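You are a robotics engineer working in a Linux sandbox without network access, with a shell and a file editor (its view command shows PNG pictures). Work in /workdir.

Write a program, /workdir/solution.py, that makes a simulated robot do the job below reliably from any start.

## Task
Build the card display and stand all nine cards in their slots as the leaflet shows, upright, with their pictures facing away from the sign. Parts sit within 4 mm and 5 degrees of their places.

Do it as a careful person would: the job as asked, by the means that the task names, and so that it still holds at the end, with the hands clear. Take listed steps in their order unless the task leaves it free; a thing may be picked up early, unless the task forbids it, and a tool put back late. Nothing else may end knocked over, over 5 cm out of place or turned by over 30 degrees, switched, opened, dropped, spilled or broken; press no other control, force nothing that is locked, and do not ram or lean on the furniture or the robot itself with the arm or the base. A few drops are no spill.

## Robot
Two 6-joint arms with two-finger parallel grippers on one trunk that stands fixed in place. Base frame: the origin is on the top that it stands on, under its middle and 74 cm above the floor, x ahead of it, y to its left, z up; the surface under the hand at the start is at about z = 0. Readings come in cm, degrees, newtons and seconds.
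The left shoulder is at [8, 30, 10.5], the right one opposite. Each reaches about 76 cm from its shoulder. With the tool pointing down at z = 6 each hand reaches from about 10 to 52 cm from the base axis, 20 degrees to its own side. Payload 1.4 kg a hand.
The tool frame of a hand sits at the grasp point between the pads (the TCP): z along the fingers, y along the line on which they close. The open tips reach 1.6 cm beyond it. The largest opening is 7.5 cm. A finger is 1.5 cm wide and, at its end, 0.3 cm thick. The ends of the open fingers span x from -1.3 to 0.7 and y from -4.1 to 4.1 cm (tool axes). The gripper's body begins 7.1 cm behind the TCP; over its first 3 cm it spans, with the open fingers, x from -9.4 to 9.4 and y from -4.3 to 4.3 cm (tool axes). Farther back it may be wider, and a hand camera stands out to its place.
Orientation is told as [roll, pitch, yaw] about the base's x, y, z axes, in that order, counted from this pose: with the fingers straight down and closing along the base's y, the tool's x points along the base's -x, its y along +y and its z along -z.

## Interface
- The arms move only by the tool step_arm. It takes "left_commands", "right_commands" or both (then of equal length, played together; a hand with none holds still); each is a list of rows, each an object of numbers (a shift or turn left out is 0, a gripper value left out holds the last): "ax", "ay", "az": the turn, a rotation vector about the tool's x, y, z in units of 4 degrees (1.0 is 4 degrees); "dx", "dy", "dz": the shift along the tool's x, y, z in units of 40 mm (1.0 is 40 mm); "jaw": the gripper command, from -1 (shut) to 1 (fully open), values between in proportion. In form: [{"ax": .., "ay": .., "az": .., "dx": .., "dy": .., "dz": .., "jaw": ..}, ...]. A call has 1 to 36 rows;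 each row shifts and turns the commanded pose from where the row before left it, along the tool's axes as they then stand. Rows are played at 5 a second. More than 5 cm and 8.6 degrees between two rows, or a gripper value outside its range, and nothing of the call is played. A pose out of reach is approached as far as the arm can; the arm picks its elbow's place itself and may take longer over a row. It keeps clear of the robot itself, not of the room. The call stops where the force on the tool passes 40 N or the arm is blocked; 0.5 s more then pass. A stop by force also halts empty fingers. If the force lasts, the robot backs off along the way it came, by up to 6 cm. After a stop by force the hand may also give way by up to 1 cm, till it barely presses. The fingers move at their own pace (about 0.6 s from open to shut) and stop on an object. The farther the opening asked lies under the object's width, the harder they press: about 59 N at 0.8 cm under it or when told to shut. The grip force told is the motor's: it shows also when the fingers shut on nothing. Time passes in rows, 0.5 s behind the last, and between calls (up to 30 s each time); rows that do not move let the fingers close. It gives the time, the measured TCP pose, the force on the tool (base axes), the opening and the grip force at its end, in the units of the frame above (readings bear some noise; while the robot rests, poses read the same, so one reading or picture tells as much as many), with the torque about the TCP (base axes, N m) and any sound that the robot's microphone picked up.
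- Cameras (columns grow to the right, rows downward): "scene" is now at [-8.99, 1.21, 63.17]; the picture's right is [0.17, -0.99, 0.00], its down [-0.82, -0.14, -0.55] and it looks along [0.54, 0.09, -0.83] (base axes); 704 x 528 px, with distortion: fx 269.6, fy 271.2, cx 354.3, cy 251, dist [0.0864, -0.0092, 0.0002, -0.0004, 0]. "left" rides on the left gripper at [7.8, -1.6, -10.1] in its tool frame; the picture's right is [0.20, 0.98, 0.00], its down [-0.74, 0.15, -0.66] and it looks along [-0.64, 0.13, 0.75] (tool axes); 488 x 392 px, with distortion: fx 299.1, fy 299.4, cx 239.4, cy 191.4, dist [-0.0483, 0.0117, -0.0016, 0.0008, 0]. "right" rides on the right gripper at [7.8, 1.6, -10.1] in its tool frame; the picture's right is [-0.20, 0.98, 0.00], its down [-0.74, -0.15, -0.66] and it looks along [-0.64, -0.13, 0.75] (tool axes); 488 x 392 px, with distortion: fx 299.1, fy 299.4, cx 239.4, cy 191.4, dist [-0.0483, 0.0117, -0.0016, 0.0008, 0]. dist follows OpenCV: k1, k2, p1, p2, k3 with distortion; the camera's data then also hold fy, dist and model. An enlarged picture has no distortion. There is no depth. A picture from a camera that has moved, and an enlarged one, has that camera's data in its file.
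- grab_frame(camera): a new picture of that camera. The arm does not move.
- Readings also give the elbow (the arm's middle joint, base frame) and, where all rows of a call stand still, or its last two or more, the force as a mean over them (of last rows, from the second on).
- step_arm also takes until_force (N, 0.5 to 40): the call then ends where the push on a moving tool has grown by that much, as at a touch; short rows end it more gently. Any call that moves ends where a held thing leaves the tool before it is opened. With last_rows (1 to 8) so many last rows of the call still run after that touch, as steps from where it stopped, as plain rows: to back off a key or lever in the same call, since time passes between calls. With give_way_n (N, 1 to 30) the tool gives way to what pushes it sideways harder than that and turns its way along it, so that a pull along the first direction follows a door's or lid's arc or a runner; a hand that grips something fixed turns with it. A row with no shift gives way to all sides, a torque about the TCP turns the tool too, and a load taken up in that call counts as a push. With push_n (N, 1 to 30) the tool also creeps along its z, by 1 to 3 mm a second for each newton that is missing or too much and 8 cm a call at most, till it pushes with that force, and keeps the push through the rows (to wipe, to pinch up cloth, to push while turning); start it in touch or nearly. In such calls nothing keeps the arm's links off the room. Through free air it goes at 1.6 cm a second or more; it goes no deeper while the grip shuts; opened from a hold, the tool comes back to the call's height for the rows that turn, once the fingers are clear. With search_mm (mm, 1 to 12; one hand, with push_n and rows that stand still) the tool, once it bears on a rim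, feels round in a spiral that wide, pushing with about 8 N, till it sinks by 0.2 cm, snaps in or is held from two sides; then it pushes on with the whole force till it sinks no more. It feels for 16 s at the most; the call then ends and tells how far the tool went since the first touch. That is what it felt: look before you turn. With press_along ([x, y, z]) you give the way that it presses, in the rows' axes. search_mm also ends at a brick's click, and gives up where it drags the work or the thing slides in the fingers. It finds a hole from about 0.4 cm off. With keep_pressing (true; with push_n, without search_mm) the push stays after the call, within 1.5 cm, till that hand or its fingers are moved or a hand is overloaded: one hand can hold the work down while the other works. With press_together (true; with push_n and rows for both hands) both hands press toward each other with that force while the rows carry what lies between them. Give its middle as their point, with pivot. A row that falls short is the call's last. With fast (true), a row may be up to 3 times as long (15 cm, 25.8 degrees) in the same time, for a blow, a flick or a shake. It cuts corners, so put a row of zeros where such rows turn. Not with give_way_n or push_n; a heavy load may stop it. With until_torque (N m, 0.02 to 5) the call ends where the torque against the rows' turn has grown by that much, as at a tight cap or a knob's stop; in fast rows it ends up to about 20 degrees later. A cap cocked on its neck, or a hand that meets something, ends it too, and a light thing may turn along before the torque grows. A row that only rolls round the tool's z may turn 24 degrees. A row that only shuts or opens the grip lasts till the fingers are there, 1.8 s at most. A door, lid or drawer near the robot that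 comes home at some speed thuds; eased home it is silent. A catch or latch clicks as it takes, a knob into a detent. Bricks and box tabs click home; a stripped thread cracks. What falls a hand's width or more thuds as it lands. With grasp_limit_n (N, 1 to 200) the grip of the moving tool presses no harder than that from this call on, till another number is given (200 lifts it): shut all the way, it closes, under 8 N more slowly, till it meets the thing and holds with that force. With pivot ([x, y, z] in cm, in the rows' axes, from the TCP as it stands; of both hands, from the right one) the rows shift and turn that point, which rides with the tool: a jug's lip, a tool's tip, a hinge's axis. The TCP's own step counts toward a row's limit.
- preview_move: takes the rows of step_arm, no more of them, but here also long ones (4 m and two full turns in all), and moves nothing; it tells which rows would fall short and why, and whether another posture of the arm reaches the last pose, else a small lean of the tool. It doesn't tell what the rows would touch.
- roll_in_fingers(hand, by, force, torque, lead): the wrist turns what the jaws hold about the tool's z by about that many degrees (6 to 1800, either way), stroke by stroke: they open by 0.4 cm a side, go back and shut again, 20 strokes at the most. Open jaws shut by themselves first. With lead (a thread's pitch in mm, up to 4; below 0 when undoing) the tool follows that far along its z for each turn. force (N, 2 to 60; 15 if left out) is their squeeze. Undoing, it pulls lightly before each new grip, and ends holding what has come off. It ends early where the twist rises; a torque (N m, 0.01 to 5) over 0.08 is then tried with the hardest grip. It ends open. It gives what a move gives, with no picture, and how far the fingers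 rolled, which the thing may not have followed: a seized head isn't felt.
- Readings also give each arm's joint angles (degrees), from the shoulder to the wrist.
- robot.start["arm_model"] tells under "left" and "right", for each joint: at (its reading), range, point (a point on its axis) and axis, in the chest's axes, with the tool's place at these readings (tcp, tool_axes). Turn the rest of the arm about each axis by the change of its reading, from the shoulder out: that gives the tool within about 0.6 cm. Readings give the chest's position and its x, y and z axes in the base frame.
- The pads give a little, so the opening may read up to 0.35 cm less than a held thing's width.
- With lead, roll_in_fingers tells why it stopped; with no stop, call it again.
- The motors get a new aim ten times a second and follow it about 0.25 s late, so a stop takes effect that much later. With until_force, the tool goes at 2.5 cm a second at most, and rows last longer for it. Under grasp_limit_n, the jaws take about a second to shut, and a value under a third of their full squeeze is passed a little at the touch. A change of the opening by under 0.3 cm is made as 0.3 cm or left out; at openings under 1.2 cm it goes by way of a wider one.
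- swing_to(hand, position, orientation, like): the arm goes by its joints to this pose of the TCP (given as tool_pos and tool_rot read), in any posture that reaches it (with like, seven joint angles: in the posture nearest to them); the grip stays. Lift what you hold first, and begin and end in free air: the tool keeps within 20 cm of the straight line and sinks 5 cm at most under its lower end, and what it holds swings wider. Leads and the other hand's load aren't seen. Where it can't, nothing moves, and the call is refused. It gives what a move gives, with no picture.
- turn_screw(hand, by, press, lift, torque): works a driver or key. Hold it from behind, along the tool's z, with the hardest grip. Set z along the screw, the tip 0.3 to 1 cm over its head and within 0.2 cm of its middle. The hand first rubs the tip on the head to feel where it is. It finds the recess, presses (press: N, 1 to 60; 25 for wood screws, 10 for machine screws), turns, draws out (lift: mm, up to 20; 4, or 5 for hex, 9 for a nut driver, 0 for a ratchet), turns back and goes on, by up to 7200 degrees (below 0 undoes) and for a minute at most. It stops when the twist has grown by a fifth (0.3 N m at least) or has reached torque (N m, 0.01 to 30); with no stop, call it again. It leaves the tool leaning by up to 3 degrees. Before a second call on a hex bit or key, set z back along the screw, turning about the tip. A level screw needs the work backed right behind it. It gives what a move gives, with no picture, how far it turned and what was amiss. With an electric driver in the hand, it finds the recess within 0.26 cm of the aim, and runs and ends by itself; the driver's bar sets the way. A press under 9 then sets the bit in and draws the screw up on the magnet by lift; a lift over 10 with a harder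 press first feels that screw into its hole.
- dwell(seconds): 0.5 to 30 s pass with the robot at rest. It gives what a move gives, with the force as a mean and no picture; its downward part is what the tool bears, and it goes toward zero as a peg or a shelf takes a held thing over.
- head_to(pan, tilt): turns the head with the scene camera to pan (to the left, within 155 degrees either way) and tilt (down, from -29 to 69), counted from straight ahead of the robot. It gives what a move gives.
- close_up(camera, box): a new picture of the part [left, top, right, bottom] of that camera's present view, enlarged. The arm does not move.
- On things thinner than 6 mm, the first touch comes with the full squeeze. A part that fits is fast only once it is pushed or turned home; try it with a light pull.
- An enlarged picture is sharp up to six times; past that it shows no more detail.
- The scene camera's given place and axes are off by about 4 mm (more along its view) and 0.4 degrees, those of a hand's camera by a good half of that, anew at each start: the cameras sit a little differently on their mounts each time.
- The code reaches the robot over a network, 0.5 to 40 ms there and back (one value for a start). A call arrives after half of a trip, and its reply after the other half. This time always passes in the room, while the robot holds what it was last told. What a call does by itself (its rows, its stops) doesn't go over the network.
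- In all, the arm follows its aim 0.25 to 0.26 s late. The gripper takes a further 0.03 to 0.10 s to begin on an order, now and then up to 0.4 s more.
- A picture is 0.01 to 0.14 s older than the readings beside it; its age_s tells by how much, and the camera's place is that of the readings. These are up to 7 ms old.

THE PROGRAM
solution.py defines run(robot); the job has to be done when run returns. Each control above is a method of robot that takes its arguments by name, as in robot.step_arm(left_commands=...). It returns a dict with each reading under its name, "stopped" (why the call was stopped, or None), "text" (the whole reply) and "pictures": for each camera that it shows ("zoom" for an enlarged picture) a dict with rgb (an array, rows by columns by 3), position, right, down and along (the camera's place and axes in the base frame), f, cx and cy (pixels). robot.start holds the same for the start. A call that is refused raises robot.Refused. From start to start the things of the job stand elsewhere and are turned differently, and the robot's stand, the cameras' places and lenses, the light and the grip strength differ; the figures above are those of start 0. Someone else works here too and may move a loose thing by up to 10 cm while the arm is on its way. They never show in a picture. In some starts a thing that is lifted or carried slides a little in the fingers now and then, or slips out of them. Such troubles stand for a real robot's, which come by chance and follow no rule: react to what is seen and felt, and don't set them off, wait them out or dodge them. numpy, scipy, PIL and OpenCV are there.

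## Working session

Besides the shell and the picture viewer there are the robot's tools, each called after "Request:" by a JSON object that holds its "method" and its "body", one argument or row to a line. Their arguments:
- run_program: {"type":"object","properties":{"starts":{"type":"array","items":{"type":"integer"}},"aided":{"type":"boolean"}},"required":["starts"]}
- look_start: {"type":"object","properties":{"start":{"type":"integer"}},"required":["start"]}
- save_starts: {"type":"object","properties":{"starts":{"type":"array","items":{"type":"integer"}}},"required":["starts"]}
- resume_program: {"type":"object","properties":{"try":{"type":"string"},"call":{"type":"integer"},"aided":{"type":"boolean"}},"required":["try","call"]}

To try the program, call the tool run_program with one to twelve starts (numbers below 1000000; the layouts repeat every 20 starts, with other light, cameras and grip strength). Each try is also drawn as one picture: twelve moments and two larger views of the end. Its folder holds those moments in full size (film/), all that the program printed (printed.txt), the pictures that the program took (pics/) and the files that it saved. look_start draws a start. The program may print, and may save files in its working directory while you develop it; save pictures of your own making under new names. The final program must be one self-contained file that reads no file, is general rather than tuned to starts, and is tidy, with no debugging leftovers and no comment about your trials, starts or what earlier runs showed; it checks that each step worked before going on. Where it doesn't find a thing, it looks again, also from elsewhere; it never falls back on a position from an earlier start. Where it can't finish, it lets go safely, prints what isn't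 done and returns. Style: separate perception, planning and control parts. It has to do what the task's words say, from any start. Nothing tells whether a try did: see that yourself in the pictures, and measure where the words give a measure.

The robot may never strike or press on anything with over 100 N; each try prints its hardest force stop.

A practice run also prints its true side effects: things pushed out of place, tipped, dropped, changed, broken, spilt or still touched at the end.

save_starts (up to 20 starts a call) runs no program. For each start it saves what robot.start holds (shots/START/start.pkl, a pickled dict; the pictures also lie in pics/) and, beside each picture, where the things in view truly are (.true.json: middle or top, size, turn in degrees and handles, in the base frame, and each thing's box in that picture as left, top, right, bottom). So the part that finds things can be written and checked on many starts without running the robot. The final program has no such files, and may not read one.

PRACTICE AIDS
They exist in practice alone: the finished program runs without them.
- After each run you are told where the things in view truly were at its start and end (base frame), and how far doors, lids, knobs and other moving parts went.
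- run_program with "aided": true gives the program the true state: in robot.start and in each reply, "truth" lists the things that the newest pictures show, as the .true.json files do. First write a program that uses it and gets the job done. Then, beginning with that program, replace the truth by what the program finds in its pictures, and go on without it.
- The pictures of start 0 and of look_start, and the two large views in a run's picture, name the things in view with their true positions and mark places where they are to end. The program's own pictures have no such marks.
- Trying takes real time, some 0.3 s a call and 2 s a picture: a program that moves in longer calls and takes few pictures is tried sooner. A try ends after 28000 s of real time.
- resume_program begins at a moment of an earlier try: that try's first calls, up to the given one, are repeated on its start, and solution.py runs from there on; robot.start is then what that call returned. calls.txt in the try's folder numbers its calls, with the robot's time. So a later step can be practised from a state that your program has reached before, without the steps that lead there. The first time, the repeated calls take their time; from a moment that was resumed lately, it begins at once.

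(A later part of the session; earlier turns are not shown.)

```bash
cd /workdir; cat src/00_head.py src/10_geometry.py src/20_kit.py
```

```text
"""Build the card display and stand the nine cards in it.

The program has these parts, in this order:
  geometry    rigid motions
  kit         the shapes of the parts, and the leaflet's plan
  kinematics  the arms and the room that they take
  perception  a filter that fits the shapes to the edges in the hand cameras' pictures,
              and so learns both where the parts are and how the arms' readings err
  planning    grasps, viewpoints and paths that keep clear of everything
  control     joint moves that make up for the joints' friction
  task        the steps of the leaflet, each checked before the next

Lengths are in cm. Joint angles are in degrees, other angles in radians.
"""
import itertools

import cv2
import numpy as np
from scipy import ndimage
from scipy.spatial import ConvexHull
from scipy.spatial.transform import Rotation


# ======================================================================================
# Geometry
# ======================================================================================

DEG = np.pi / 180
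X, Y, Z = np.eye(3)


def unit(v):
    return v / np.maximum(np.linalg.norm(v, axis=-1, keepdims=True), 1e-12)


def pose(position=(0, 0, 0), turn=(0, 0, 0)):
    """The 4x4 pose with this position and rotation vector; either may be a stack."""
    position, turn = np.broadcast_arrays(np.asarray(position, float), np.asarray(turn, float))
    result = np.zeros(position.shape[:-1] + (4, 4))
    rotations = Rotation.from_rotvec(turn.reshape(-1, 3).copy()).as_matrix()
    result[..., :3, :3] = rotations.reshape(turn.shape + (3,))
    result[..., :3, 3] = position
    result[..., 3, 3] = 1
    return result


def from_axes(x, y, z, position):
    columns = np.stack(np.broadcast_arrays(x, y, z, position), -1)
    result = np.zeros(columns.shape[:-2] + (4, 4))
    result[..., :3, :] = columns
    result[..., 3, 3] = 1
    return result


def inverse(p):
    return np.linalg.inv(p)


def transform(p, points):
    """Points (n, 3) moved by a pose or by each of a stack of poses."""
    return points @ np.swapaxes(p[..., :3, :3], -1, -2) + p[..., None, :3, 3]


def turn_of(p):
    return Rotation.from_matrix(p[..., :3, :3]).as_rotvec()


def size_of(p):
    """How far a motion shifts and how far it turns."""
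    return np.linalg.norm(p[..., :3, 3], axis=-1), np.linalg.norm(turn_of(p), axis=-1)


def yaw_of(p):
    return np.arctan2(p[1, 0], p[0, 0])


def shifted(p, shift):
    """The pose moved along the world's axes."""
    return pose(shift) @ p


def adjoint(p):
    """Takes a twist (turn, shift) from the frame of p to the frame that p is given in."""
    result = np.zeros((6, 6))
    result[:3, :3] = result[3:, 3:] = p[:3, :3]
    result[3:, :3] = np.cross(p[:3, 3], p[:3, :3].T).T
    return result


def line(a, b, count):
    return np.linspace(np.asarray(a, float), np.asarray(b, float), count)


# ======================================================================================
# The kit
# ======================================================================================
# Every part's frame is at the middle of its underside, x across the display, y towards its
# back, z up. Pictures and lettering face -y.

COLOURS = {"wood": (215, 175, 120), "cream": (205, 198, 180), "sign": (165, 45, 45), "mat": (70, 110, 70),
           "tray": (200, 195, 185), "paper": (205, 198, 185), "ink": (125, 60, 55),
           "red": (150, 30, 35), "blue": (50, 75, 140), "yellow": (190, 155, 45),
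           "green": (35, 100, 55), "pink": (205, 130, 140), "purple": (80, 45, 110), "orange": (200, 100, 30),
           "teal": (30, 110, 110), "black": (30, 28, 28)}
PAINTS = list(COLOURS)


def frame_points(half):
    """Points along the edges of a box."""
    grid = np.array(list(itertools.product(*(np.linspace(-h, h, 2 + int(h / 0.9)) for h in half))))
    return grid[np.isclose(np.abs(grid), half).sum(1) >= 2]


class Shape:
    """Boxes that hide and obstruct, edges to fit to pictures, coloured spots to search for, and grips."""

    def __init__(self, paint, symmetry=1, weight=0.0, middle=(0, 0, 0)):
        self.paint, self.weight, self.middle = paint, weight, np.array(middle, float)
        self.grips, self.widths, self.long_axis = np.zeros((0, 4, 4)), np.zeros(0), X
        self.turns = pose(turn=np.outer(np.arange(symmetry) * 2 * np.pi / symmetry, Z))
        self.boxes, self.halves, self.edges, self.tubes, self.spots = [], [], [], [], []

    def block(self, low, high, frame=np.eye(4)):
        self.boxes.append(frame @ pose(np.add(low, high) / 2))
        self.halves.append(np.subtract(high, low) / 2)

    def holds(self, points, closing, thickness):
        """Tool poses that pinch the part at these points, leaning every way in its plane."""
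        leans = np.arange(0, 360, 6)[:, None] * DEG
        first = Z if abs(closing[2]) < 0.5 else Y
        z = np.sin(leans) * np.cross(closing, first) - np.cos(leans) * first
        flips = (1, -1) if len(self.turns) <= 2 else (1,)
        grips = np.concatenate([from_axes(np.cross(flip * closing, z), flip * closing, z, point)
                                for point in np.array(points, float) for flip in flips])
        self.grips = np.concatenate([self.grips, grips])
        self.widths = np.r_[self.widths, np.full(len(grips), thickness)]

    def edge(self, a, b, face, other_face, paint=None, hole=False, weight=1.0):
        self.edges.append(np.r_[a, b, face, other_face, PAINTS.index(paint or self.paint), hole, weight])

    def prism(self, outline, depth, paint=None):
        """The edges of an outline, anticlockwise about depth, that is drawn out along depth."""
        outline, depth = np.array(outline, float), np.array(depth, float)
        along = unit(np.roll(outline, -1, 0) - outline)
        axis = unit(depth)
        faces = np.cross(along, axis)
        for k, (a, b) in enumerate(zip(outline, np.roll(outline, -1, 0))):
            for offset, cap in ((0, -axis), (depth, axis)):
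                self.edge(a + offset, b + offset, cap, faces[k], paint)
            if np.cross(along[k - 1], along[k]) @ axis > 0.05:
                self.edge(a, a + depth, faces[k - 1], faces[k], paint)

    def cuboid(self, low, high, paint=None):
        (x0, y0, z0), (x1, y1, z1) = low, high
        self.block(low, high)
        self.prism([(x0, y0, z0), (x1, y0, z0), (x1, y1, z0), (x0, y1, z0)], (0, 0, z1 - z0), paint)

    def dish(self, low, high, rim):
        (x0, y0), (x1, y1) = low, high
        self.block((x0, y0, 0), (x1, y1, TRAY_FLOOR))
        for a, b in (((x0, y0), (x0 + 0.4, y1)), ((x1 - 0.4, y0), (x1, y1)),
                     ((x0, y0), (x1, y0 + 0.4)), ((x0, y1 - 0.4), (x1, y1))):
            self.block((*a, 0), (*b, rim))

    def hole(self, x, y, z, length, width):
        corners = np.array([(-1, -1), (1, -1), (1, 1), (-1, 1)]) * (length / 2, width / 2) + (x, y)
        for a, b in zip(corners, np.roll(corners, -1, 0)):
            self.edge((*a, z), (*b, z), Z, np.cross(Z, unit(np.r_[b - a, 0])), hole=True)

    def drawing(self, outline, face, paint):
        """An outline on a face, with this paint on its left as it is seen."""
        for a, b in zip(outline, np.roll(outline, -1, 0)):
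            self.edge(0.96 * a + 0.04 * b, 0.04 * a + 0.96 * b, face, np.cross(unit(b - a), face), paint, hole=2)

    def cylinder(self, x, y, bottom, top, radius, rim=True):
        self.block((x - radius * 0.85, y - radius * 0.85, bottom), (x + radius * 0.85, y + radius * 0.85, top))
        self.tubes.append((x, y, bottom, top, radius, radius))
        if rim:
            self.ring(x, y, top, radius, Z)

    def ring(self, x, y, z, radius, face, hole=False):
        angles = np.linspace(0, 2 * np.pi, 13)
        spokes = np.c_[np.cos(angles), np.sin(angles), 0 * angles] * radius * 1.03
        for a, b in zip(spokes, spokes[1:]):
            self.edge(a + (x, y, z), b + (x, y, z), face, unit(a + b) * (-1 if hole else 1), hole=hole, weight=0.7)

    def patch(self, a, b, count, paint=None, weight=1.0):
        """Spots that have this paint or, with a weight below zero, any other."""
        self.spots += [np.r_[p, PAINTS.index(paint or self.paint), weight] for p in line(a, b, count)]

    def surround(self, x, y, z, weight):
        corners = [(-x, -y, z), (x, -y, z), (x, y, z), (-x, y, z), (-x, -y, z)]
        for a, b in zip(corners, corners[1:]):
            self.patch(a, b, 6, weight=-weight)

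    def done(self):
        self.boxes, self.halves = np.array(self.boxes), np.array(self.halves)
        self.skin = np.concatenate([transform(box, frame_points(half)) for box, half in zip(self.boxes, self.halves)])
        self.skin = self.skin[np.unique(np.floor(self.skin / 1.3), axis=0, return_index=True)[1]]
        self.edges = np.array(self.edges).reshape(-1, 15)
        self.spots = np.array(self.spots).reshape(-1, 5)
        return self


BASE_TOP, SLOT_FLOOR, SLOT_X, SLOT_Y = 2.0, 0.6, 12.0, -1.72
SOCKET_X, SOCKET_Y, SOCKET_TOP, SOCKET_FLOOR = 8.5, 7.6, 5.0, 2.2
STEP_RUN, STEP_TOPS, TAB_HEIGHT, TAB_TIP = 4.5, (3.4, 6.4, 9.4), 1.4, 0.6
SHELF_HEIGHT, CARD_PITCH, CARD_DEPTH = 1.6, 7.3, 1.2
POST_LENGTH, POST_TIP, SIGN_DEPTH = 20.0, 1.0, 2.5
CARD_WIDTH, CARD_THICKNESS, CARD_HEIGHT = 6.4, 0.24, 8.5
TRAY_FLOOR = 0.5


def base_shape():
    shape = Shape("wood")
    shape.cuboid((-14, -10, 0), (14, 10, BASE_TOP))
    for side in (-1, 1):
        shape.hole(side * SLOT_X, SLOT_Y, BASE_TOP, 0.96, 13.56)
        shape.cylinder(side * SOCKET_X, SOCKET_Y, BASE_TOP, SOCKET_TOP, 1.2)
        shape.ring(side * SOCKET_X, SOCKET_Y, SOCKET_TOP, 0.78, Z, hole=True)
    for y in (-9, -3, 3, 9):
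        shape.patch((-13, y, BASE_TOP), (13, y, BASE_TOP), 8)
    shape.surround(16.5, 12.5, BASE_TOP, 0.8)
    return shape.done()


def side_shape():
    shape = Shape("wood", 1, 0.55, (0, 1.4, 3.9))
    outline = [(6.55, 0), (6.75, 0.2), (6.75, STEP_TOPS[2])]
    for step in (2, 1, 0):
        y, z = (step - 1) * STEP_RUN, STEP_TOPS[step]
        shape.block((-0.45, y - STEP_RUN / 2, 0), (0.45, y + STEP_RUN / 2, z))
        shape.block((-0.45, y - 0.7, z), (0.45, y + 0.7, z + TAB_HEIGHT))
        shape.block((-0.25, y - 0.45, z + TAB_HEIGHT), (0.25, y + 0.45, z + TAB_HEIGHT + TAB_TIP))
        outline += [(y + 0.7, z), (y + 0.7, z + TAB_HEIGHT), (y - 0.7, z + TAB_HEIGHT), (y - 0.7, z),
                    (y - STEP_RUN / 2, z), (y - STEP_RUN / 2, STEP_TOPS[step - 1] if step else 0.2)]
        shape.patch((0, y - 1.5, z), (0, y + 1.5, z), 3)
    shape.prism([(-0.45, y, z) for y, z in outline + [(-6.55, 0)]], (0.9, 0, 0))
    lengths = np.array([edge[3:6] - edge[:3] for edge in shape.edges])
    under_tip = np.array([np.isclose(edge[2], np.add(STEP_TOPS, TAB_HEIGHT)).any() for edge in shape.edges])
    for edge, faint in zip(shape.edges, under_tip & (lengths[:, 2] == 0)):
        edge[14] = 0.0 if faint else 1.0
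    shape.holds([(0, y, z) for y, z in ((-5.5, 2.6), (-3.5, 2.6), (-1, 5.3), (1, 5.3), (3.5, 5), (5.5, 5), (3.5, 8.3),
                                        (5.5, 8.3), (0, 1.2), (5.5, 1.2))], X, 0.9)
    return shape.done()


def shelf_shape():
    shape = Shape("cream", 2, 0.9, (0, 0, 0.8))
    shape.cuboid((-13.5, -1.8, 0), (13.5, 1.8, SHELF_HEIGHT))
    for x in (-SLOT_X, SLOT_X):
        shape.hole(x, 0, SHELF_HEIGHT, 1.05, 1.55)
    for x in (-CARD_PITCH, 0, CARD_PITCH):
        shape.hole(x, 0, SHELF_HEIGHT, 6.6, 0.55)
    for y in (-1.2, 1.2):
        shape.patch((-13, y, SHELF_HEIGHT), (13, y, SHELF_HEIGHT), 12)
    shape.holds(list(itertools.product((-12.5, -10, -7, -3.5, 0), [0], (0.8, 1.5, 1.95, 2.25))), Y, 3.6)
    return shape.done()


def post_shape():
    shape = Shape("wood", 24, 0.14, (0, 0, 10))
    shape.cylinder(0, 0, 0, POST_LENGTH - POST_TIP, 0.6, rim=False)
    shape.block((-0.4, -0.4, POST_LENGTH - POST_TIP), (0.4, 0.4, POST_LENGTH))
    shape.tubes.append((0, 0, POST_LENGTH - POST_TIP, POST_LENGTH, 0.6, 0.3))
    shape.ring(0, 0, POST_LENGTH, 0.3, Z)
    shape.ring(0, 0, 0.03, 0.56, -Z)
    shape.patch((0, 0, 4), (0, 0, 19), 8)
    shape.holds([(0, 0, z) for z in (3, 6, 9, 12, 15, 17.5)], Y, 1.2)
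    return shape.done()


def sign_shape():
    shape = Shape("sign", 1, 1.2, (0, 0, 2.25))
    shape.cuboid((-10.5, -1.1, 0), (10.5, 1.1, 4.5))
    for y in (-0.6, 0.6):
        shape.patch((-10, y, 4.5), (10, y, 4.5), 12)
    shape.holds(list(itertools.product((-9, -6, -3, 0, 3, 6, 9), [0], (2.2, 3.7))), Y, 2.2)
    return shape.done()


def card_shape(paint):
    shape = Shape(paint, 1, 0.09, (0, 0, CARD_HEIGHT / 2))
    x, y = CARD_WIDTH / 2, CARD_THICKNESS / 2
    shape.cuboid((-x, -y, 0), (x, y, CARD_HEIGHT))
    shape.drawing(np.array([(-2.32, -y, 2.6), (-2.32, -y, 7.6), (2.32, -y, 7.6), (2.32, -y, 2.6)]), -Y, paint)
    shape.patch((-2.8, 0, 8.1), (2.8, 0, 8.1), 5)
    for side in (-2.8, 2.8):
        shape.patch((side, 0, 5), (side, 0, 7), 2)
    shape.holds(list(itertools.product((-2.4, -1.2, 0, 1.2, 2.4), [0], (7.3, 8.3)))
                + list(itertools.product((-2.4, 2.4), [0], (1, 3.5, 5.7))), Y, CARD_THICKNESS)
    return shape.done()


# Where the white tray's holders are.
CARD_HOLDERS = [(0, y) for y in (-5.4, 0, 5.4, 10.8)] + [(-8.82, y) for y in (-8.1, -2.7, 2.7, 8.1, 13.5)]
PACKED_CARDS = ["pink", "red", "teal", "yellow", "green", "purple", "blue", "orange", "black"]
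SIDE_HOLDERS = [(6.6, -3.5), (10.6, -3.5)]
POST_HOLDERS = [(6.14, 14.3), (10.36, 9.71)]
CARD_HOLDER_FLOOR, HOLDER_TOP, POST_HOLDER_TOP = 0.7, 1.85, 3.25

# Where the parts lie on the green tray.
SHELF_PLACES, SIGN_PLACE = (-6.6, 0, 6.6), -12.6

# The leaflet: the rows from the front, each from the left as seen from the front.
LEAFLET = [["red", "blue", "yellow"], ["green", "pink", "purple"], ["orange", "teal", "black"]]


def white_tray_shape():
    shape = Shape("tray")
    shape.dish((-13.4, -12.8), (13.6, 18.1), 1.5)
    for x, y in CARD_HOLDERS:
        shape.cuboid((x - 3.7, y - 0.78, TRAY_FLOOR), (x + 3.7, y + 0.78, HOLDER_TOP), "wood")
    for x, y in SIDE_HOLDERS:
        shape.block((x - 1.1, y - 5.0, TRAY_FLOOR), (x + 1.1, y + 5.0, HOLDER_TOP))
    for x, y in POST_HOLDERS:
        shape.block((x - 1.1, y - 1.1, TRAY_FLOOR), (x + 1.1, y + 1.1, POST_HOLDER_TOP))
    return shape.done()


def green_tray_shape():
    shape = Shape("mat")
    shape.dish((-15.4, -16.1), (15.4, 10.6), 1.2)
    for y in (-15, -9.9, -3.3, 3.3, 9.4):
        shape.patch((-14, y, TRAY_FLOOR), (14, y, TRAY_FLOOR), 8)
    return shape.done()


def leaflet_shape():
    """The leaflet is only in the way; it is known by the red signs and wooden bases drawn on it."""
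    shape = Shape("paper")
    lean = pose(turn=-30 * DEG * X)
    shape.block((-21, 0, 0), (21, 0.1, 29.7), lean)
    shape.block((-21, 1, 0), (21, 20, 0.2))
    shape.block((-6, 10, 0), (6, 17, 14))
    shape.prism(transform(lean, np.array([(-21, 0, 0), (-21, 0, 29.7), (21, 0, 29.7), (21, 0, 0)])), 0.1 * lean[:3, 1])
    for paint, x, z, half in (("ink", -14.4, 9.1, 2.2), ("ink", 5.7, 10.15, 2.2), ("ink", 15.2, 8.7, 3.0),
                              ("wood", -15.3, 18.4, 3.0), ("wood", 5, 3.7, 2.5), ("wood", 15.2, 3.5, 3.5)):
        for rise, weight in ((0, 1.0), (3.0 if z > 5 else -2.6, -0.8)):
            shape.patch(*transform(lean, np.array([(x - half, 0, z + rise), (x + half, 0, z + rise)])), 4, paint, weight)
    for paint, outline in (("ink", [(-17.1, 8.75), (-11.8, 8.35), (-11.7, 9.55), (-17.0, 9.95)]),
                           ("ink", [(2.85, 9.75), (8.5, 9.3), (8.6, 10.65), (2.9, 11.1)]),
                           ("wood", [(10.65, 3.2), (19.7, 3.2), (19.7, 9.45), (10.65, 9.45)])):
        shape.drawing(transform(lean, np.array([(x, 0, z) for x, z in outline])), -lean[:3, 1], paint)
    return shape.done()


# How far a part may be off, in degrees about and cm along its axes, and still find its way in.
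LEEWAY = {"side": (2.0, 2.0, 1.6, 0.2, 0.2, 0.35), "shelf": (3.0, 1.4, 1.2, 0.25, 0.25, 0.35),
          "post": (1.8, 1.8, 90, 0.2, 0.2, 0.35), "sign": (2.5, 1.6, 1.6, 0.25, 0.25, 0.35),
          "card": (3.0, 3.0, 2.5, 0.1, 0.14, 0.35)}


CARD_LEAN = 2.6 * DEG       # a card that is balanced in its slot topples against a wall, so it is leant on the front one


class Place:
    """Where a part belongs on the base, how deep it goes in, and at which points it meets which other places' parts."""

    def __init__(self, name, kind, position, depth, ends, supports=(None, None)):
        self.name, self.kind, self.local, self.depth = name, kind, pose(position), depth
        self.tolerances = np.multiply(LEEWAY[kind.split()[-1]], [DEG, DEG, DEG, 1, 1, 1])
        self.ends, self.supports = np.array([np.negative(ends), ends], float), supports
        self.lean = pose(turn=CARD_LEAN * X * kind.endswith("card"))
        self.part = None
        self.grab = {"shelf": 0.9, "sign": 0.9}.get(kind, 0.4)      # a part that has sunk this far has found its way


def leaflet_steps():
    """The places of the leaflet's steps, in its order."""
    sides = [Place(f"{name} side", "side", (sign * SLOT_X, SLOT_Y, SLOT_FLOOR), BASE_TOP - SLOT_FLOOR, 6.5 * Y)
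             for name, sign in (("left", -1), ("right", 1))]
    shelves = [Place(f"{name} shelf", "shelf", (0, SLOT_Y + (row - 1) * STEP_RUN, SLOT_FLOOR + STEP_TOPS[row]),
                     TAB_HEIGHT + TAB_TIP, SLOT_X * X, sides) for row, name in enumerate(("front", "middle", "back"))]
    posts = [Place(f"{name} post", "post", (sign * SOCKET_X, SOCKET_Y, SOCKET_FLOOR), SOCKET_TOP - SOCKET_FLOOR, 0 * X)
             for name, sign in (("left", -1), ("right", 1))]
    header = [Place("sign", "sign", (0, SOCKET_Y, SOCKET_FLOOR + POST_LENGTH - SIGN_DEPTH), SIGN_DEPTH, SOCKET_X * X, posts)]
    rows = [[Place(f"{paint} card", f"{paint} card", shelf.local[:3, 3] + ((column - 1) * CARD_PITCH, 0, SHELF_HEIGHT - CARD_DEPTH),
                   CARD_DEPTH, CARD_WIDTH / 2 * X, (shelf, shelf)) for column, paint in enumerate(paints)]
            for shelf, paints in zip(shelves, LEAFLET)]
    return [sides] + [[shelf] for shelf in shelves] + [posts, header] + rows
```

```bash
cd /workdir; cat src/70_task.py src/75_hands.py
```

```text
# ======================================================================================
# The task
# ======================================================================================

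RAISED = np.array([0.0, -15.0, 80.0, 40.0, 90.0, 0.0])       # well above everything on the table
PARKED = RAISED - (25, 0, 0, 0, 0, 0)
TALLEST = 27.0
NUDGED = spread(0, 2.0, 0.7, 0)
SLIPPED = np.array([1.2 * DEG, 7 * DEG, 1.2 * DEG, 0.8, 0.08, 0.8])      # doubts about a held part that does not fit
UNSEEN = np.array([3 * DEG, 1.2 * DEG, 0.6 * DEG, 0.1, 0.06, 0.3])       # how a card may have moved in its slot
EXAMINED = np.array([0.5 * DEG, 1 * DEG, 1.5 * DEG, 0.12, 0.1, 0.15])    # how exactly a placed part is measured
SEEN = 0.5                # this share of its edges shows that a thing is there
SCAN_POINTS = sorted(itertools.product((45, 65, 25), (-12, -42, 18)), key=lambda p: abs(p[0] - 45) + abs(p[1] + 12))


class Bench:
    """The things on the table, and the looking that keeps them known."""

    def __init__(self, robot):
        self.world = world = World(robot.start)
        self.driver = Driver(robot, world)
        self.left, self.right = world.arms["left"], world.arms["right"]
        self.random = np.random.default_rng(0)
        self.base, self.white_tray, self.green_tray, self.leaflet = self.fixtures = [
            world.add(name, None, np.eye(4), np.zeros(6), shape)
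            for name, shape in (("base", base_shape()), ("white tray", white_tray_shape()),
                                ("green tray", green_tray_shape()), ("leaflet", leaflet_shape()))]
        for root in self.fixtures:
            root.known = False
        held, lying = spread(0.5, 0.4, 0.04, 0.02), spread(0.05, 0.5, 0.15, 0.02)
        self.sides = [world.add("side", self.white_tray, pose((*place, TRAY_FLOOR)), held, side_shape())
                      for place in SIDE_HOLDERS]
        self.posts = [world.add("post", self.white_tray, pose((*place, TRAY_FLOOR)), held, post_shape())
                      for place in POST_HOLDERS]
        self.cards = [world.add(paint + " card", self.white_tray, pose((*place, CARD_HOLDER_FLOOR)), held, card_shape(paint))
                      for place, paint in zip(CARD_HOLDERS, PACKED_CARDS)]
        for parts, depth in ((self.sides, HOLDER_TOP - TRAY_FLOOR), (self.posts, POST_HOLDER_TOP - TRAY_FLOOR),
                             (self.cards, HOLDER_TOP - CARD_HOLDER_FLOOR)):
            for part in parts:
                part.depth = depth
        self.shelves = [world.add("shelf", self.green_tray, pose((0, y, TRAY_FLOOR)), lying, shelf_shape())
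                        for y in SHELF_PLACES]
        self.sign = world.add("sign", self.green_tray, pose((0, SIGN_PLACE, TRAY_FLOOR)), lying, sign_shape())
        self.matches = {}       # for each thing, the share of its edges that was found when it was last in view

    def other(self, arm):
        return self.left if arm is self.right else self.right

    def go(self, arm, posture, opening=None):
        """Take the arm to a posture, round everything; the other arm makes way if it has to."""
        self.make_way(arm, posture[None], opening)
        for crowded in (True, False):
            router = Router(Room(self.world, arm), max(arm.opening, opening or 0), arm.load(), self.random)
            way = router.route(arm.joints, posture, 150 if crowded else 700)
            if way is not None:
                return self.driver.follow(arm, way[1:], 0.7 if arm.held() else 1.0, opening)
            if crowded and not self.other(arm).held():
                self.park(self.other(arm))
        raise Trouble(f"the {arm.hand} arm finds no way")

    def make_way(self, arm, postures, opening=None):
        alone, together = (Room(self.world, arm, other_arm=both).gaps(postures, opening or arm.opening, arm.load())
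                           for both in (False, True))
        if np.any(together < np.minimum(alone, 1.5) - 0.01) and not self.other(arm).held():
            self.park(self.other(arm))

    def park(self, arm):
        if np.abs(arm.joints - PARKED).max() > 3:
            way = Router(Room(self.world, arm), arm.opening, arm.load(), self.random).route(arm.joints, PARKED, 700)
            if way is None:
                raise Trouble(f"the {arm.hand} arm finds no way out")
            self.driver.follow(arm, way[1:])
            self.driver.anchor(arm)

    def look(self, arm, box=None):
        """Take a picture, and fit all that is known to it."""
        view = View(self.world, arm, self.driver.picture(arm, box))
        world, shaky = self.world, [thing for thing in self.world.things() if self.world.shaky(thing)]
        fits = {root: fit_view(world, view, [thing for thing in world.family(root) if thing not in shaky])
                for root in world.roots() if root is not self.leaflet}
        for root, fit in fits.items():
            if not fit.good and fit.total > 60 and root.parent is None:
                fits[root] = best_fit(world, view, root, [root.local], NUDGED, 0.7) or fit
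            elif not fit.good and fit.total > 30 and root.parent:
                fits[root] = best_fit(world, view, root, [root.local], SLIPPED, 0.65, inverse(root.local)) or fit
            self.matches.update(fits[root].matches)
        for thing in shaky:
            fit = fits[thing.parent].good and best_fit(world, view, thing, [thing.local], np.zeros(6), 0.65)
            if fit:
                fits[thing] = fit
                self.matches.update(fit.matches)
        return view, fits

    def look_from_above(self, arm, point):
        options = viewpoints(Room(self.world, arm), np.r_[point, 2.0], (32, 55), self.random, 40, TALLEST)
        if not len(options):
            return None
        back = unit((arm.true_tool(options) @ arm.camera.local)[:, :3, 3] - np.r_[point, 2.0])
        self.go(arm, options[np.argmax(back[:, 2] - 0.002 * np.linalg.norm((options - arm.joints) * LEVERS, axis=1)
                                       + self.random.uniform(0, 0.15, len(options)))])
        return self.look(arm)[0]

    def survey(self):
        """Raise the arms, then find the base, the trays and the leaflet from high above."""
        for arm in self.world.arms.values():
            self.driver.follow(arm, [RAISED])
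            self.driver.anchor(arm)
        for arm in (self.right, self.left, self.right):
            for point in SCAN_POINTS:
                view = self.look_from_above(arm, point)
                for root in self.fixtures:
                    if view and not root.known and (root is self.base or self.base.known):
                        locate(self.world, view, root)
                if all(root.known for root in self.fixtures):
                    return
            self.park(arm)
        raise Trouble("not found: " + ", ".join(root.name for root in self.fixtures if not root.known))

    def look_for(self, arm, point, matter, distances, things=None, ceiling=0.0):
        """Go where a picture tells most about what matters, and take it."""
        options = viewpoints(Room(self.world, arm), point, distances, self.random, 14, ceiling)
        gains = [gain_of_view(self.world, arm, option, things or self.world.things(), matter)
                 - 0.002 * np.linalg.norm((option - arm.joints) * LEVERS) for option in options]
        if gains:
            self.go(arm, options[np.argmax(gains)])
            return self.look(arm)[0]
        return None

    def calibrate(self, arm, things):
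        """Learn the errors of the arm's readings from pictures of these things out of many postures."""
        every = np.eye(len(self.world.covariance))
        matter = np.vstack([every[arm.zeros.unknowns] / 0.05,
                            every[arm.mount.unknowns] / spread(0.03, 0.03, 0.03, 0.03)[:, None],
                            every[arm.camera.unknowns] / spread(0.03, 0.03, 0.02, 0.02)[:, None]])
        for count, thing in enumerate(things):
            self.look_for(arm, thing.pose()[:3, 3], matter, (18, 50), ceiling=(TALLEST, 22, 14, 8)[min(count, 3)])

    def measure(self, matter, things, details, observers, most=4, fresh=False):
        """Take pictures until the errors that matter (a function that gives their rows) are each known to within one.

        The details are sets of points that are worth enlarging. Only the observers may move for a better view;
        for a fresh look they must.
        """
        used = set()
        for _ in range(most):
            rows = matter()
            say('    doubt %.2f'%self.world.doubt_of(rows))  # dbg
            if self.world.doubt_of(rows) < 1 and not fresh:
                return True
            stands = [(arm, arm.joints, 0.0) for arm in self.world.arms.values() if not fresh]
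            for arm in observers:
                stands += [(arm, posture, 0.25 + 0.002 * np.linalg.norm((posture - arm.joints) * LEVERS)) for posture in
                           viewpoints(Room(self.world, arm), np.vstack(details).mean(0), (16, 42), self.random, 8)]
            options = [(gain_of_view(self.world, arm, posture, things, rows, points) - cost, arm, posture, number)
                       for arm, posture, cost in stands for number, points in enumerate(details)
                       if (arm, number) not in used or cost]
            gain, arm, posture, number = max(options, key=lambda option: option[0], default=(0, None, None, 0))
            if arm is None or (gain < 0.08 and not fresh):
                break
            fresh = False
            if np.abs(posture - arm.joints).max() > 0.1:
                self.go(arm, posture)
                used = {each for each in used if each[0] is not arm}
            used.add((arm, number))
            self.look(arm, Sight(arm, details[number]).box)
        return self.world.doubt_of(matter()) < 1

    def free_arms(self, point):
        """The arms that hold nothing, the nearer first."""
        return sorted((arm for arm in self.world.arms.values() if not arm.held()),
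                      key=lambda arm: np.linalg.norm(arm.chain.foot - point))

    def confirm(self, thing, guesses=(), deviations=NUDGED):
        """Make sure by a new picture that a thing is where it is thought to be, or at a guess, or else find it."""
        middle = transform(thing.pose(), thing.shape.skin).mean(0)
        rows = np.eye(len(self.world.covariance))[thing.unknowns] / spread(0.2, 0.2, 0.03, 0.03)[:, None]
        for arm in self.free_arms(middle)[:1] * 2:
            self.matches.pop(thing, None)
            view = self.look_for(arm, middle, rows, (22, 50), [thing], 8.0)
            if view and (len(guesses) or self.matches.get(thing, 0) < SEEN):
                fit = best_fit(self.world, view, thing, [thing.local, *guesses], deviations)
                self.matches[thing] = fit.matches.get(thing, 0) if fit else 0
            if self.matches.get(thing, 0) > SEEN:
                return
        self.find(thing)

    def find(self, thing):
        """Search for a thing that is not where it was, and for what it stood on."""
        last, root = thing.pose()[:3, 3], thing.lineage()[-1]
        for point in [last[:2], last[:2]] + SCAN_POINTS:
            for arm in self.free_arms(np.r_[point, 0]):
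                view = self.look_from_above(arm, point)
                if view and root in self.fixtures and self.matches.get(root, 0) < SEEN:
                    fit = locate(self.world, view, root)
                    self.matches.update(fit.matches if fit else {})
                if view and thing not in self.fixtures and self.matches.get(thing, 0) < SEEN:
                    fit = locate_part(self.world, view, thing, point)
                    self.matches.update(fit.matches if fit else {})
                if self.matches.get(thing, 0) > SEEN:
                    say('found',thing.name,thing.pose()[:3,3],'was',last)  # dbg
                    return
        raise Trouble(f"the {thing.name} is not to be found")

    def examine(self, parts):
        """Measure afresh how these parts stand on the base."""
        middles = [part.pose() @ pose(part.shape.middle) for part in parts]
        for part in parts:
            self.world.loosen(part, UNSEEN * (1 if part in self.cards else 0.4))
            self.matches.pop(part, None)

        def errors():
            return np.vstack([self.world.errors(part, self.base, middle, EXAMINED) for part, middle in zip(parts, middles)])

        points = np.vstack([transform(part.pose(), part.shape.skin) for part in parts])
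        for _ in range(2):
            self.measure(errors, self.world.family(self.base), [points], self.free_arms(points.mean(0)), fresh=True)
            if all(self.matches.get(part, 0) > SEEN for part in parts):
                return
        for part in parts:
            if self.matches.get(part, 0) < SEEN:
                self.confirm(part, [part.local], 2 * UNSEEN)


IN_HAND = np.array([0.7 * DEG, 2.0 * DEG, 0.7 * DEG, 0.25, 0.04, 0.25])      # doubts about a held part, in the tool's axes
SLIDING = np.array([0, 3.5 * DEG, 0, 0.4, 0, 0.4])                           # how it may slide between the pads
GRIP_LEEWAY = np.array([1.5 * DEG, 2 * DEG, 1.5 * DEG, 0.25, 0.15, 0.25])
WALL_LEEWAY = np.array([2 * DEG, 2 * DEG, 1.5 * DEG, 0.4, 0.08, 0.2])
SEATED = spread(1.0, 0.4, 0.06, 0.25)                                         # doubts about a part in its place
PUSH_DOWN = np.r_[0, 0, 0, -Z]
GIVE = 25.0         # a pressing arm bends by a cm for so many newtons without its readings showing it


def around(point, size):
    return point + size * np.array(list(itertools.product((-1, 1), repeat=3)))


def grips_something(arm, width):
    """Whether the shut fingers are as far apart as a thing of this width leaves them."""
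    return max(width - 0.45, 0.07) < arm.opening < width + 0.25


def held_grip(arm, width):
    return Grips(inverse(arm.held().local)[None], np.array([width]), np.zeros(1))


class Hands:
    """Taking, handing over and putting in; each is checked, and raises Trouble if it did not work."""

    def __init__(self, bench):
        self.bench, self.world, self.driver = bench, bench.world, bench.driver

    def line_to(self, arm, tool, step=0.5):
        """Postures on the straight line from where the tool is to this pose."""
        goal = arm.solve(tool)
        start = arm.true_tool(arm.joints)
        shares = np.linspace(0, 1, 2 + int(np.linalg.norm(tool[:3, 3] - start[:3, 3]) / step))[1:, None]
        postures = arm.solve(pose(start[:3, 3] + shares * (tool - start)[:3, 3], shares * turn_of(tool @ inverse(start)))
                             @ shifted(start, -start[:3, 3]))
        if not arm.slack(postures).min() > 0:
            raise Trouble(f"the {arm.hand} arm cannot reach")
        return np.vstack([postures, goal])

    def approach(self, arm, thing, grip, way_out, opening, leeway, pause=0.0):
        """Bring the open fingers round a thing: look from a little way off, then go in straight."""
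        bench, planned = self.bench, thing.pose() @ grip
        way = straight_way(Room(self.world, arm, other_arm=False), planned, way_out, 4, 9, opening)
        bench.make_way(arm, way, opening)
        bench.go(arm, way[-1], opening)
        bench.matches.pop(thing, None)
        bench.look(arm)
        if bench.matches.get(thing, 1) < SEEN and thing.parent is not bench.other(arm).tool:
            raise Astray(thing)
        observers = [each for each in [bench.other(arm)] if not each.held()]
        bench.measure(lambda: self.world.errors(thing, arm.tool, planned, 0.6 * leeway), self.world.family(thing),
                      [around(planned[:3, 3], 5)], observers, 2)
        tool = thing.pose() @ grip
        say('  approach',arm.hand,thing.name,'way',len(way),'moved',(inverse(planned)@tool)[:3,3],'match',bench.matches.get(thing))  # dbg
        if np.linalg.norm((tool - planned)[:3, 3]) > 2.0:
            raise Trouble(f"the {thing.name} has moved")
        self.driver.glide(arm, self.line_to(arm, shifted(tool, (len(way) - 1) * 0.45 * way_out), 1.0))
        self.driver.glide(arm, self.line_to(arm, shifted(tool, pause * way_out), 0.6))
        if np.linalg.norm(arm.tool.pose()[:3, 3] - tool[:3, 3] - pause * way_out) > 1.0:
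            self.withdraw(arm, way_out)
            raise Trouble(f"something is in the way at the {thing.name}")
        self.driver.settle(arm, shifted(tool, pause * way_out), shifted(tool, pause * way_out), leeway, 6)
        return tool

    def withdraw(self, arm, way_out, least=4.0, most=8.0):
        room = Room(self.world, arm)
        way = straight_way(room, arm.true_tool(arm.joints), way_out, least, most, arm.opening, arm.load())
        self.driver.glide(arm, way)

    def close(self, arm, width):
        self.driver.set_fingers(arm, 0.0, grasp_limit_n=200)
        say('  closed',arm.opening,'of',width)  # dbg
        return grips_something(arm, width)

    def relax(self, arm):
        """Stop pressing, so that nothing springs when the fingers open."""
        self.driver.play(arm, [arm.joints + self.driver.lead(arm, arm.joints)] * 2)

    def grasp(self, part, leg, tool, way_out):
        """Close the fingers on a part. The pads bring it into their plane; within that it stays as it was."""
        arm = leg.arm
        tool = self.approach(arm, part, inverse(part.pose()) @ tool, way_out, finger_opening(leg.width), GRIP_LEEWAY)
        off = inverse(arm.tool.pose()) @ tool
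        if not self.close(arm, leg.width):
            self.driver.set_fingers(arm, finger_opening(leg.width))
            self.withdraw(arm, way_out)
            raise Astray(part)
        self.world.attach(part, arm.tool, pose(off[:3, 3] * (1, 0, 1), turn_of(off) * Y) @ inverse(leg.grip), np.zeros(6))
        self.world.loosen(part, IN_HAND, inverse(part.local))
        part.width = leg.width

    def inspect(self, arm, least_looseness=1.0):
        """See how the held part sits in the fingers."""
        part, bench = arm.held(), self.bench
        for looseness in (least_looseness, 2.5):
            self.world.loosen(part, looseness * SLIDING, inverse(part.local))
            bench.matches.pop(part, None)
            before = part.local  # dbg
            bench.look(arm)
            say('  in hand',part.name,bench.matches.get(part),(part.local@inverse(before))[:3,3],turn_of(part.local@inverse(before))/DEG)  # dbg
            if bench.matches.get(part, 1) > SEEN:
                return
        raise Astray(part)

    def take(self, part, leg):
        arm, depth = leg.arm, part.depth
        station = Station(Room(self.world, arm, [part], other_arm=False), part.shape, part.pose(), depth,
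                          Grips(leg.grip[None], np.array([leg.width]), np.zeros(1)))
        self.grasp(part, leg, station.tools[0], station.exits[0])
        self.withdraw(arm, Z, depth + MOUTH_GAP, depth + 5)
        self.inspect(arm)

    def hand_over(self, giver, leg):
        part, taker, bench = giver.held(), leg.arm, self.bench
        width = part.width
        bench.go(giver, giver.solve(leg.meeting @ inverse(part.local)))
        self.inspect(giver)
        tool = part.pose() @ leg.grip
        self.grasp(part, leg, tool, -tool[:3, 2])
        self.driver.set_fingers(giver, finger_opening(width))
        self.withdraw(giver, -giver.tool.pose()[:3, 2], 5.0, 9.0)
        self.inspect(taker)
        bench.park(giver)

    def put_in(self, arm, place):
        """Line the held part up over its place, lower it in, press it home and let go."""
        part, bench = arm.held(), self.bench
        goal = aim_for(place, bench.base) @ place.lean
        station = Station(Room(self.world, arm, other_arm=False), part.shape, goal, place.depth, held_grip(arm, part.width))
        if not np.isfinite(station.merits[0]):
            raise Trouble(f"the {place.name} cannot be reached with this grip")
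        self.world.relabel(part, inverse(station.tools[0] @ part.local) @ goal)
        over = place.depth + MOUTH_GAP
        way = straight_way(Room(self.world, arm, other_arm=False), self.tool_over(arm, place, over), Z, 0, 3,
                           part.width, arm.load())
        bench.make_way(arm, way)
        bench.go(arm, way[-1])
        bench.matches.pop(bench.base, None)
        self.inspect(arm)
        if bench.matches.get(bench.base, 1) < SEEN:
            bench.confirm(bench.base)
        if not self.feel_in(arm, place):
            self.withdraw(arm, Z, place.depth + 1, place.depth + 4)
            raise Trouble(f"the {place.name} does not go in")
        self.let_go(arm, place, station.exits[0])

    def let_go(self, arm, place, way_out):
        """Leave the held part in its place. The grip is eased before it opens, so that the part gets no flick."""
        part, base = arm.held(), self.bench.base
        if part in self.bench.cards:
            against_wall = arm.solve(self.tool_over(arm, place, 0.0, -0.11 * Y))
            self.driver.glide(arm, line(arm.joints, against_wall, 4)[[1, 2, 3, 3]], 2.0 * PUSH_DOWN)
        self.driver.set_fingers(arm, 0.0, grasp_limit_n=2)
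        say('  let go',*off_of(self,part,place))  # dbg
        place.part, part.depth = part, place.depth
        self.world.attach(part, base, inverse(base.pose()) @ aim_for(place, base) @ place.lean,
                          SEATED * ((2, 1, 1, 1, 1, 1) if part in self.bench.cards else 1))
        self.driver.set_fingers(arm, finger_opening(part.width), grasp_limit_n=200)
        self.withdraw(arm, way_out)

    def reseat(self, part, leg, place, where):
        """Grip a part that sits badly in its place, as if it stood at this pose; press it home and let go."""
        arm = leg.arm
        station = Station(Room(self.world, arm, [part], other_arm=False), part.shape, where, place.depth,
                          Grips(leg.grip[None], np.array([leg.width]), np.zeros(1)))
        self.grasp(part, leg, station.tools[0], station.exits[0])
        self.world.relabel(part, inverse(station.tools[0] @ inverse(leg.grip)) @ where)
        if self.press_home(arm, place):
            return self.let_go(arm, place, station.exits[0])
        self.withdraw(arm, Z, place.depth + 1, place.depth + 4)

    def tool_over(self, arm, place, height, aside=np.zeros(3)):
        return aim_for(place, self.bench.base) @ flat_poses(aside, height) @ place.lean @ inverse(arm.held().local)

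    def aside(self, arm, place, read):
        """The held part's x, y and yaw from its place when the tool's pose reads so."""
        return flat_row(inverse(aim_for(place, self.bench.base)) @ arm.true_tool(arm.posture(read)) @ arm.held().local)

    def heights(self, part, place):
        """How far each end of a part is above its seat."""
        return transform(inverse(aim_for(place, self.bench.base)) @ part.pose(), place.ends)[:, 2]

    def measure_against(self, arm, place, tolerances, fresh=False):
        """Look until it is known to within these tolerances how the held part stands to its place."""
        part, bench = arm.held(), self.bench
        mouth = aim_for(place, bench.base) @ pose(place.depth * Z)
        supports = [support.part if support else bench.base for support in place.supports]

        def errors():
            return np.vstack([self.world.errors(part, bench.base, mouth, tolerances)[:3]]
                             + [self.world.errors(part, support, mouth @ pose(end), tolerances)[3:] / np.sqrt(2)
                                for end, support in zip(place.ends, supports)])

        ends = transform(mouth, place.ends)
        details = [np.vstack([around(end, 2.5) for end in ends] + [around(mouth[:3, 3] + 5 * Z, 2.5)])]
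        details += [around(end, 3.0) for end in ends if np.linalg.norm(place.ends[0]) > 5]
        bench.measure(errors, [part] + self.world.family(bench.base), details, [bench.other(arm)], fresh=fresh)

    def feel_in(self, arm, place):
        """Set the part down on its mouth, here and there, until it goes in."""
        over, misses, drift = place.depth + MOUTH_GAP, [], np.zeros(3)
        for attempt in range(12):
            self.driver.glide(arm, self.line_to(arm, self.tool_over(arm, place, over), 0.4))
            if attempt % 3 == 0:
                if attempt:
                    self.inspect(arm, 0.5)
                    self.world.loosen(self.bench.base, 0.1 * NUDGED)
                self.measure_against(arm, place, 0.3 * place.tolerances, fresh=attempt > 0)
            aim = next_aim([self.aside(arm, place, read)[:2] for read in misses], place.tolerances[3:5])
            mouth = aim_for(place, self.bench.base) @ pose(place.depth * Z)
            settled = self.driver.settle(arm, self.tool_over(arm, place, over, np.r_[aim, 0] - drift), mouth, 0.45 * place.tolerances)
            start = self.aside(arm, place, arm.read)
            say('  lined up',place.name,attempt,settled,'aim',aim,*off_of(self,arm.held(),place))  # dbg
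            if not self.sink(arm, place, 4.0):
                drift += (self.aside(arm, place, arm.read) - start - drift) / min(attempt + 1.3, 2.5)
                misses.append(arm.read)
            elif self.press_home(arm, place):
                return True
            self.relax(arm)
        return False

    def lower(self, arm, way, force):
        """Straight down by this much, and then press with this force."""
        tools = shifted(arm.true_tool(arm.joints), np.outer(np.linspace(0, way, 2 + int(way / 0.2))[1:], -Z))
        postures = arm.solve(tools)
        self.driver.glide(arm, np.vstack([postures, postures[-1:]]), force * PUSH_DOWN)

    def sink(self, arm, place, force):
        """Lower the part bit by bit while it follows, pressing with this force at most. Tells whether it has entered."""
        part, way, push = arm.held(), MOUTH_GAP + 0.15, 0.0
        for _ in range(14):
            before = self.heights(part, place).mean()
            self.lower(arm, way, push)
            height = self.heights(part, place).mean()
            say('   sink',push,*off_of(self,part,place),self.heights(part,place))  # dbg
            if before - height > 0.15 + push / GIVE:
                way, push = np.clip(height + 0.2, 0.3, 0.6), 0.0
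            elif not push:
                way, push = 0.1, force
            else:
                break
        return self.heights(part, place).max() < place.depth - place.grab

    def press_home(self, arm, place):
        """Press the part down, ever harder until a picture shows that it is home or that it has missed its place."""
        part = arm.held()
        for force in (0.0, 10.0, 18.0):
            if force:
                self.sink(arm, place, force)
            self.relax(arm)
            self.world.loosen(self.bench.base, 0.05 * NUDGED)
            self.inspect(arm, 0.3)
            self.measure_against(arm, place, np.array([1, 1, 1, 1, 1, 0.12]))
            heights = self.heights(part, place)
            say('   seen',*off_of(self,part,place),heights)  # dbg
            if heights.min() < 0.18 and heights.mean() < 0.27:
                return True
            if heights.max() > place.depth - 0.3:
                break
        return False

    def rake(self, arm, part, way, lies):
        """Swing a shelf closer with a fingertip in its card slot."""
        start = part.local
        tool = self.approach(arm, part, inverse(part.pose()) @ way[0], Z, 0.0, GRIP_LEEWAY, 0.4)
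        self.lower(arm, 0.4, 3.0)
        self.driver.glide(arm, arm.solve(tool @ inverse(way[0]) @ way), 3.0 * PUSH_DOWN)
        self.withdraw(arm, Z, 2.5)
        guesses = inverse(part.parent.pose() if part.parent else np.eye(4)) @ lies
        part.local = guesses[-1]
        self.bench.confirm(part, guesses[:-3:5], spread(0, 3.0, 0.8, 0))
        say('  raked',flat_row(start)/[1,1,DEG],flat_row(part.local)/[1,1,DEG],flat_row(guesses[-1])/[1,1,DEG])  # dbg

    def slide_base(self, arm, grip, way):
        """Pinch a wall of the base and drag it along the way, pressing as hard as its friction asks."""
        base, driver = self.bench.base, self.driver
        tool = self.approach(arm, base, grip, Z, WALL_OPENING, WALL_LEEWAY, WALL_DEPTH + 0.4)
        self.lower(arm, WALL_DEPTH + 0.4, 0.0)
        say('  wall',(inverse(tool)@arm.tool.pose())[:3,3])  # dbg
        if (arm.tool.pose() - tool)[2, 3] < 0.4 and self.close(arm, WALL_WIDTH):
            grip = inverse(base.pose()) @ arm.tool.pose()
            self.bench.make_way(arm, arm.solve(way @ grip), WALL_OPENING)
            driver.drag(arm, np.concatenate([way, way[-1:]]) @ grip, inverse(grip))
            self.relax(arm)
            self.relax(arm)
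            base.local = flat_poses(flat_row(arm.tool.pose() @ inverse(grip)))
            self.world.doubt(base, spread(0.03, 3.0, 0.7, 0.03))
            for tray in self.bench.fixtures[1:3]:
                if footprint_gaps(way, base.shape, [tray]).min() < 2.0:
                    self.world.loosen(tray, spread(0, 1.5, 0.5, 0))
        driver.set_fingers(arm, WALL_OPENING)
        self.withdraw(arm, Z)
```

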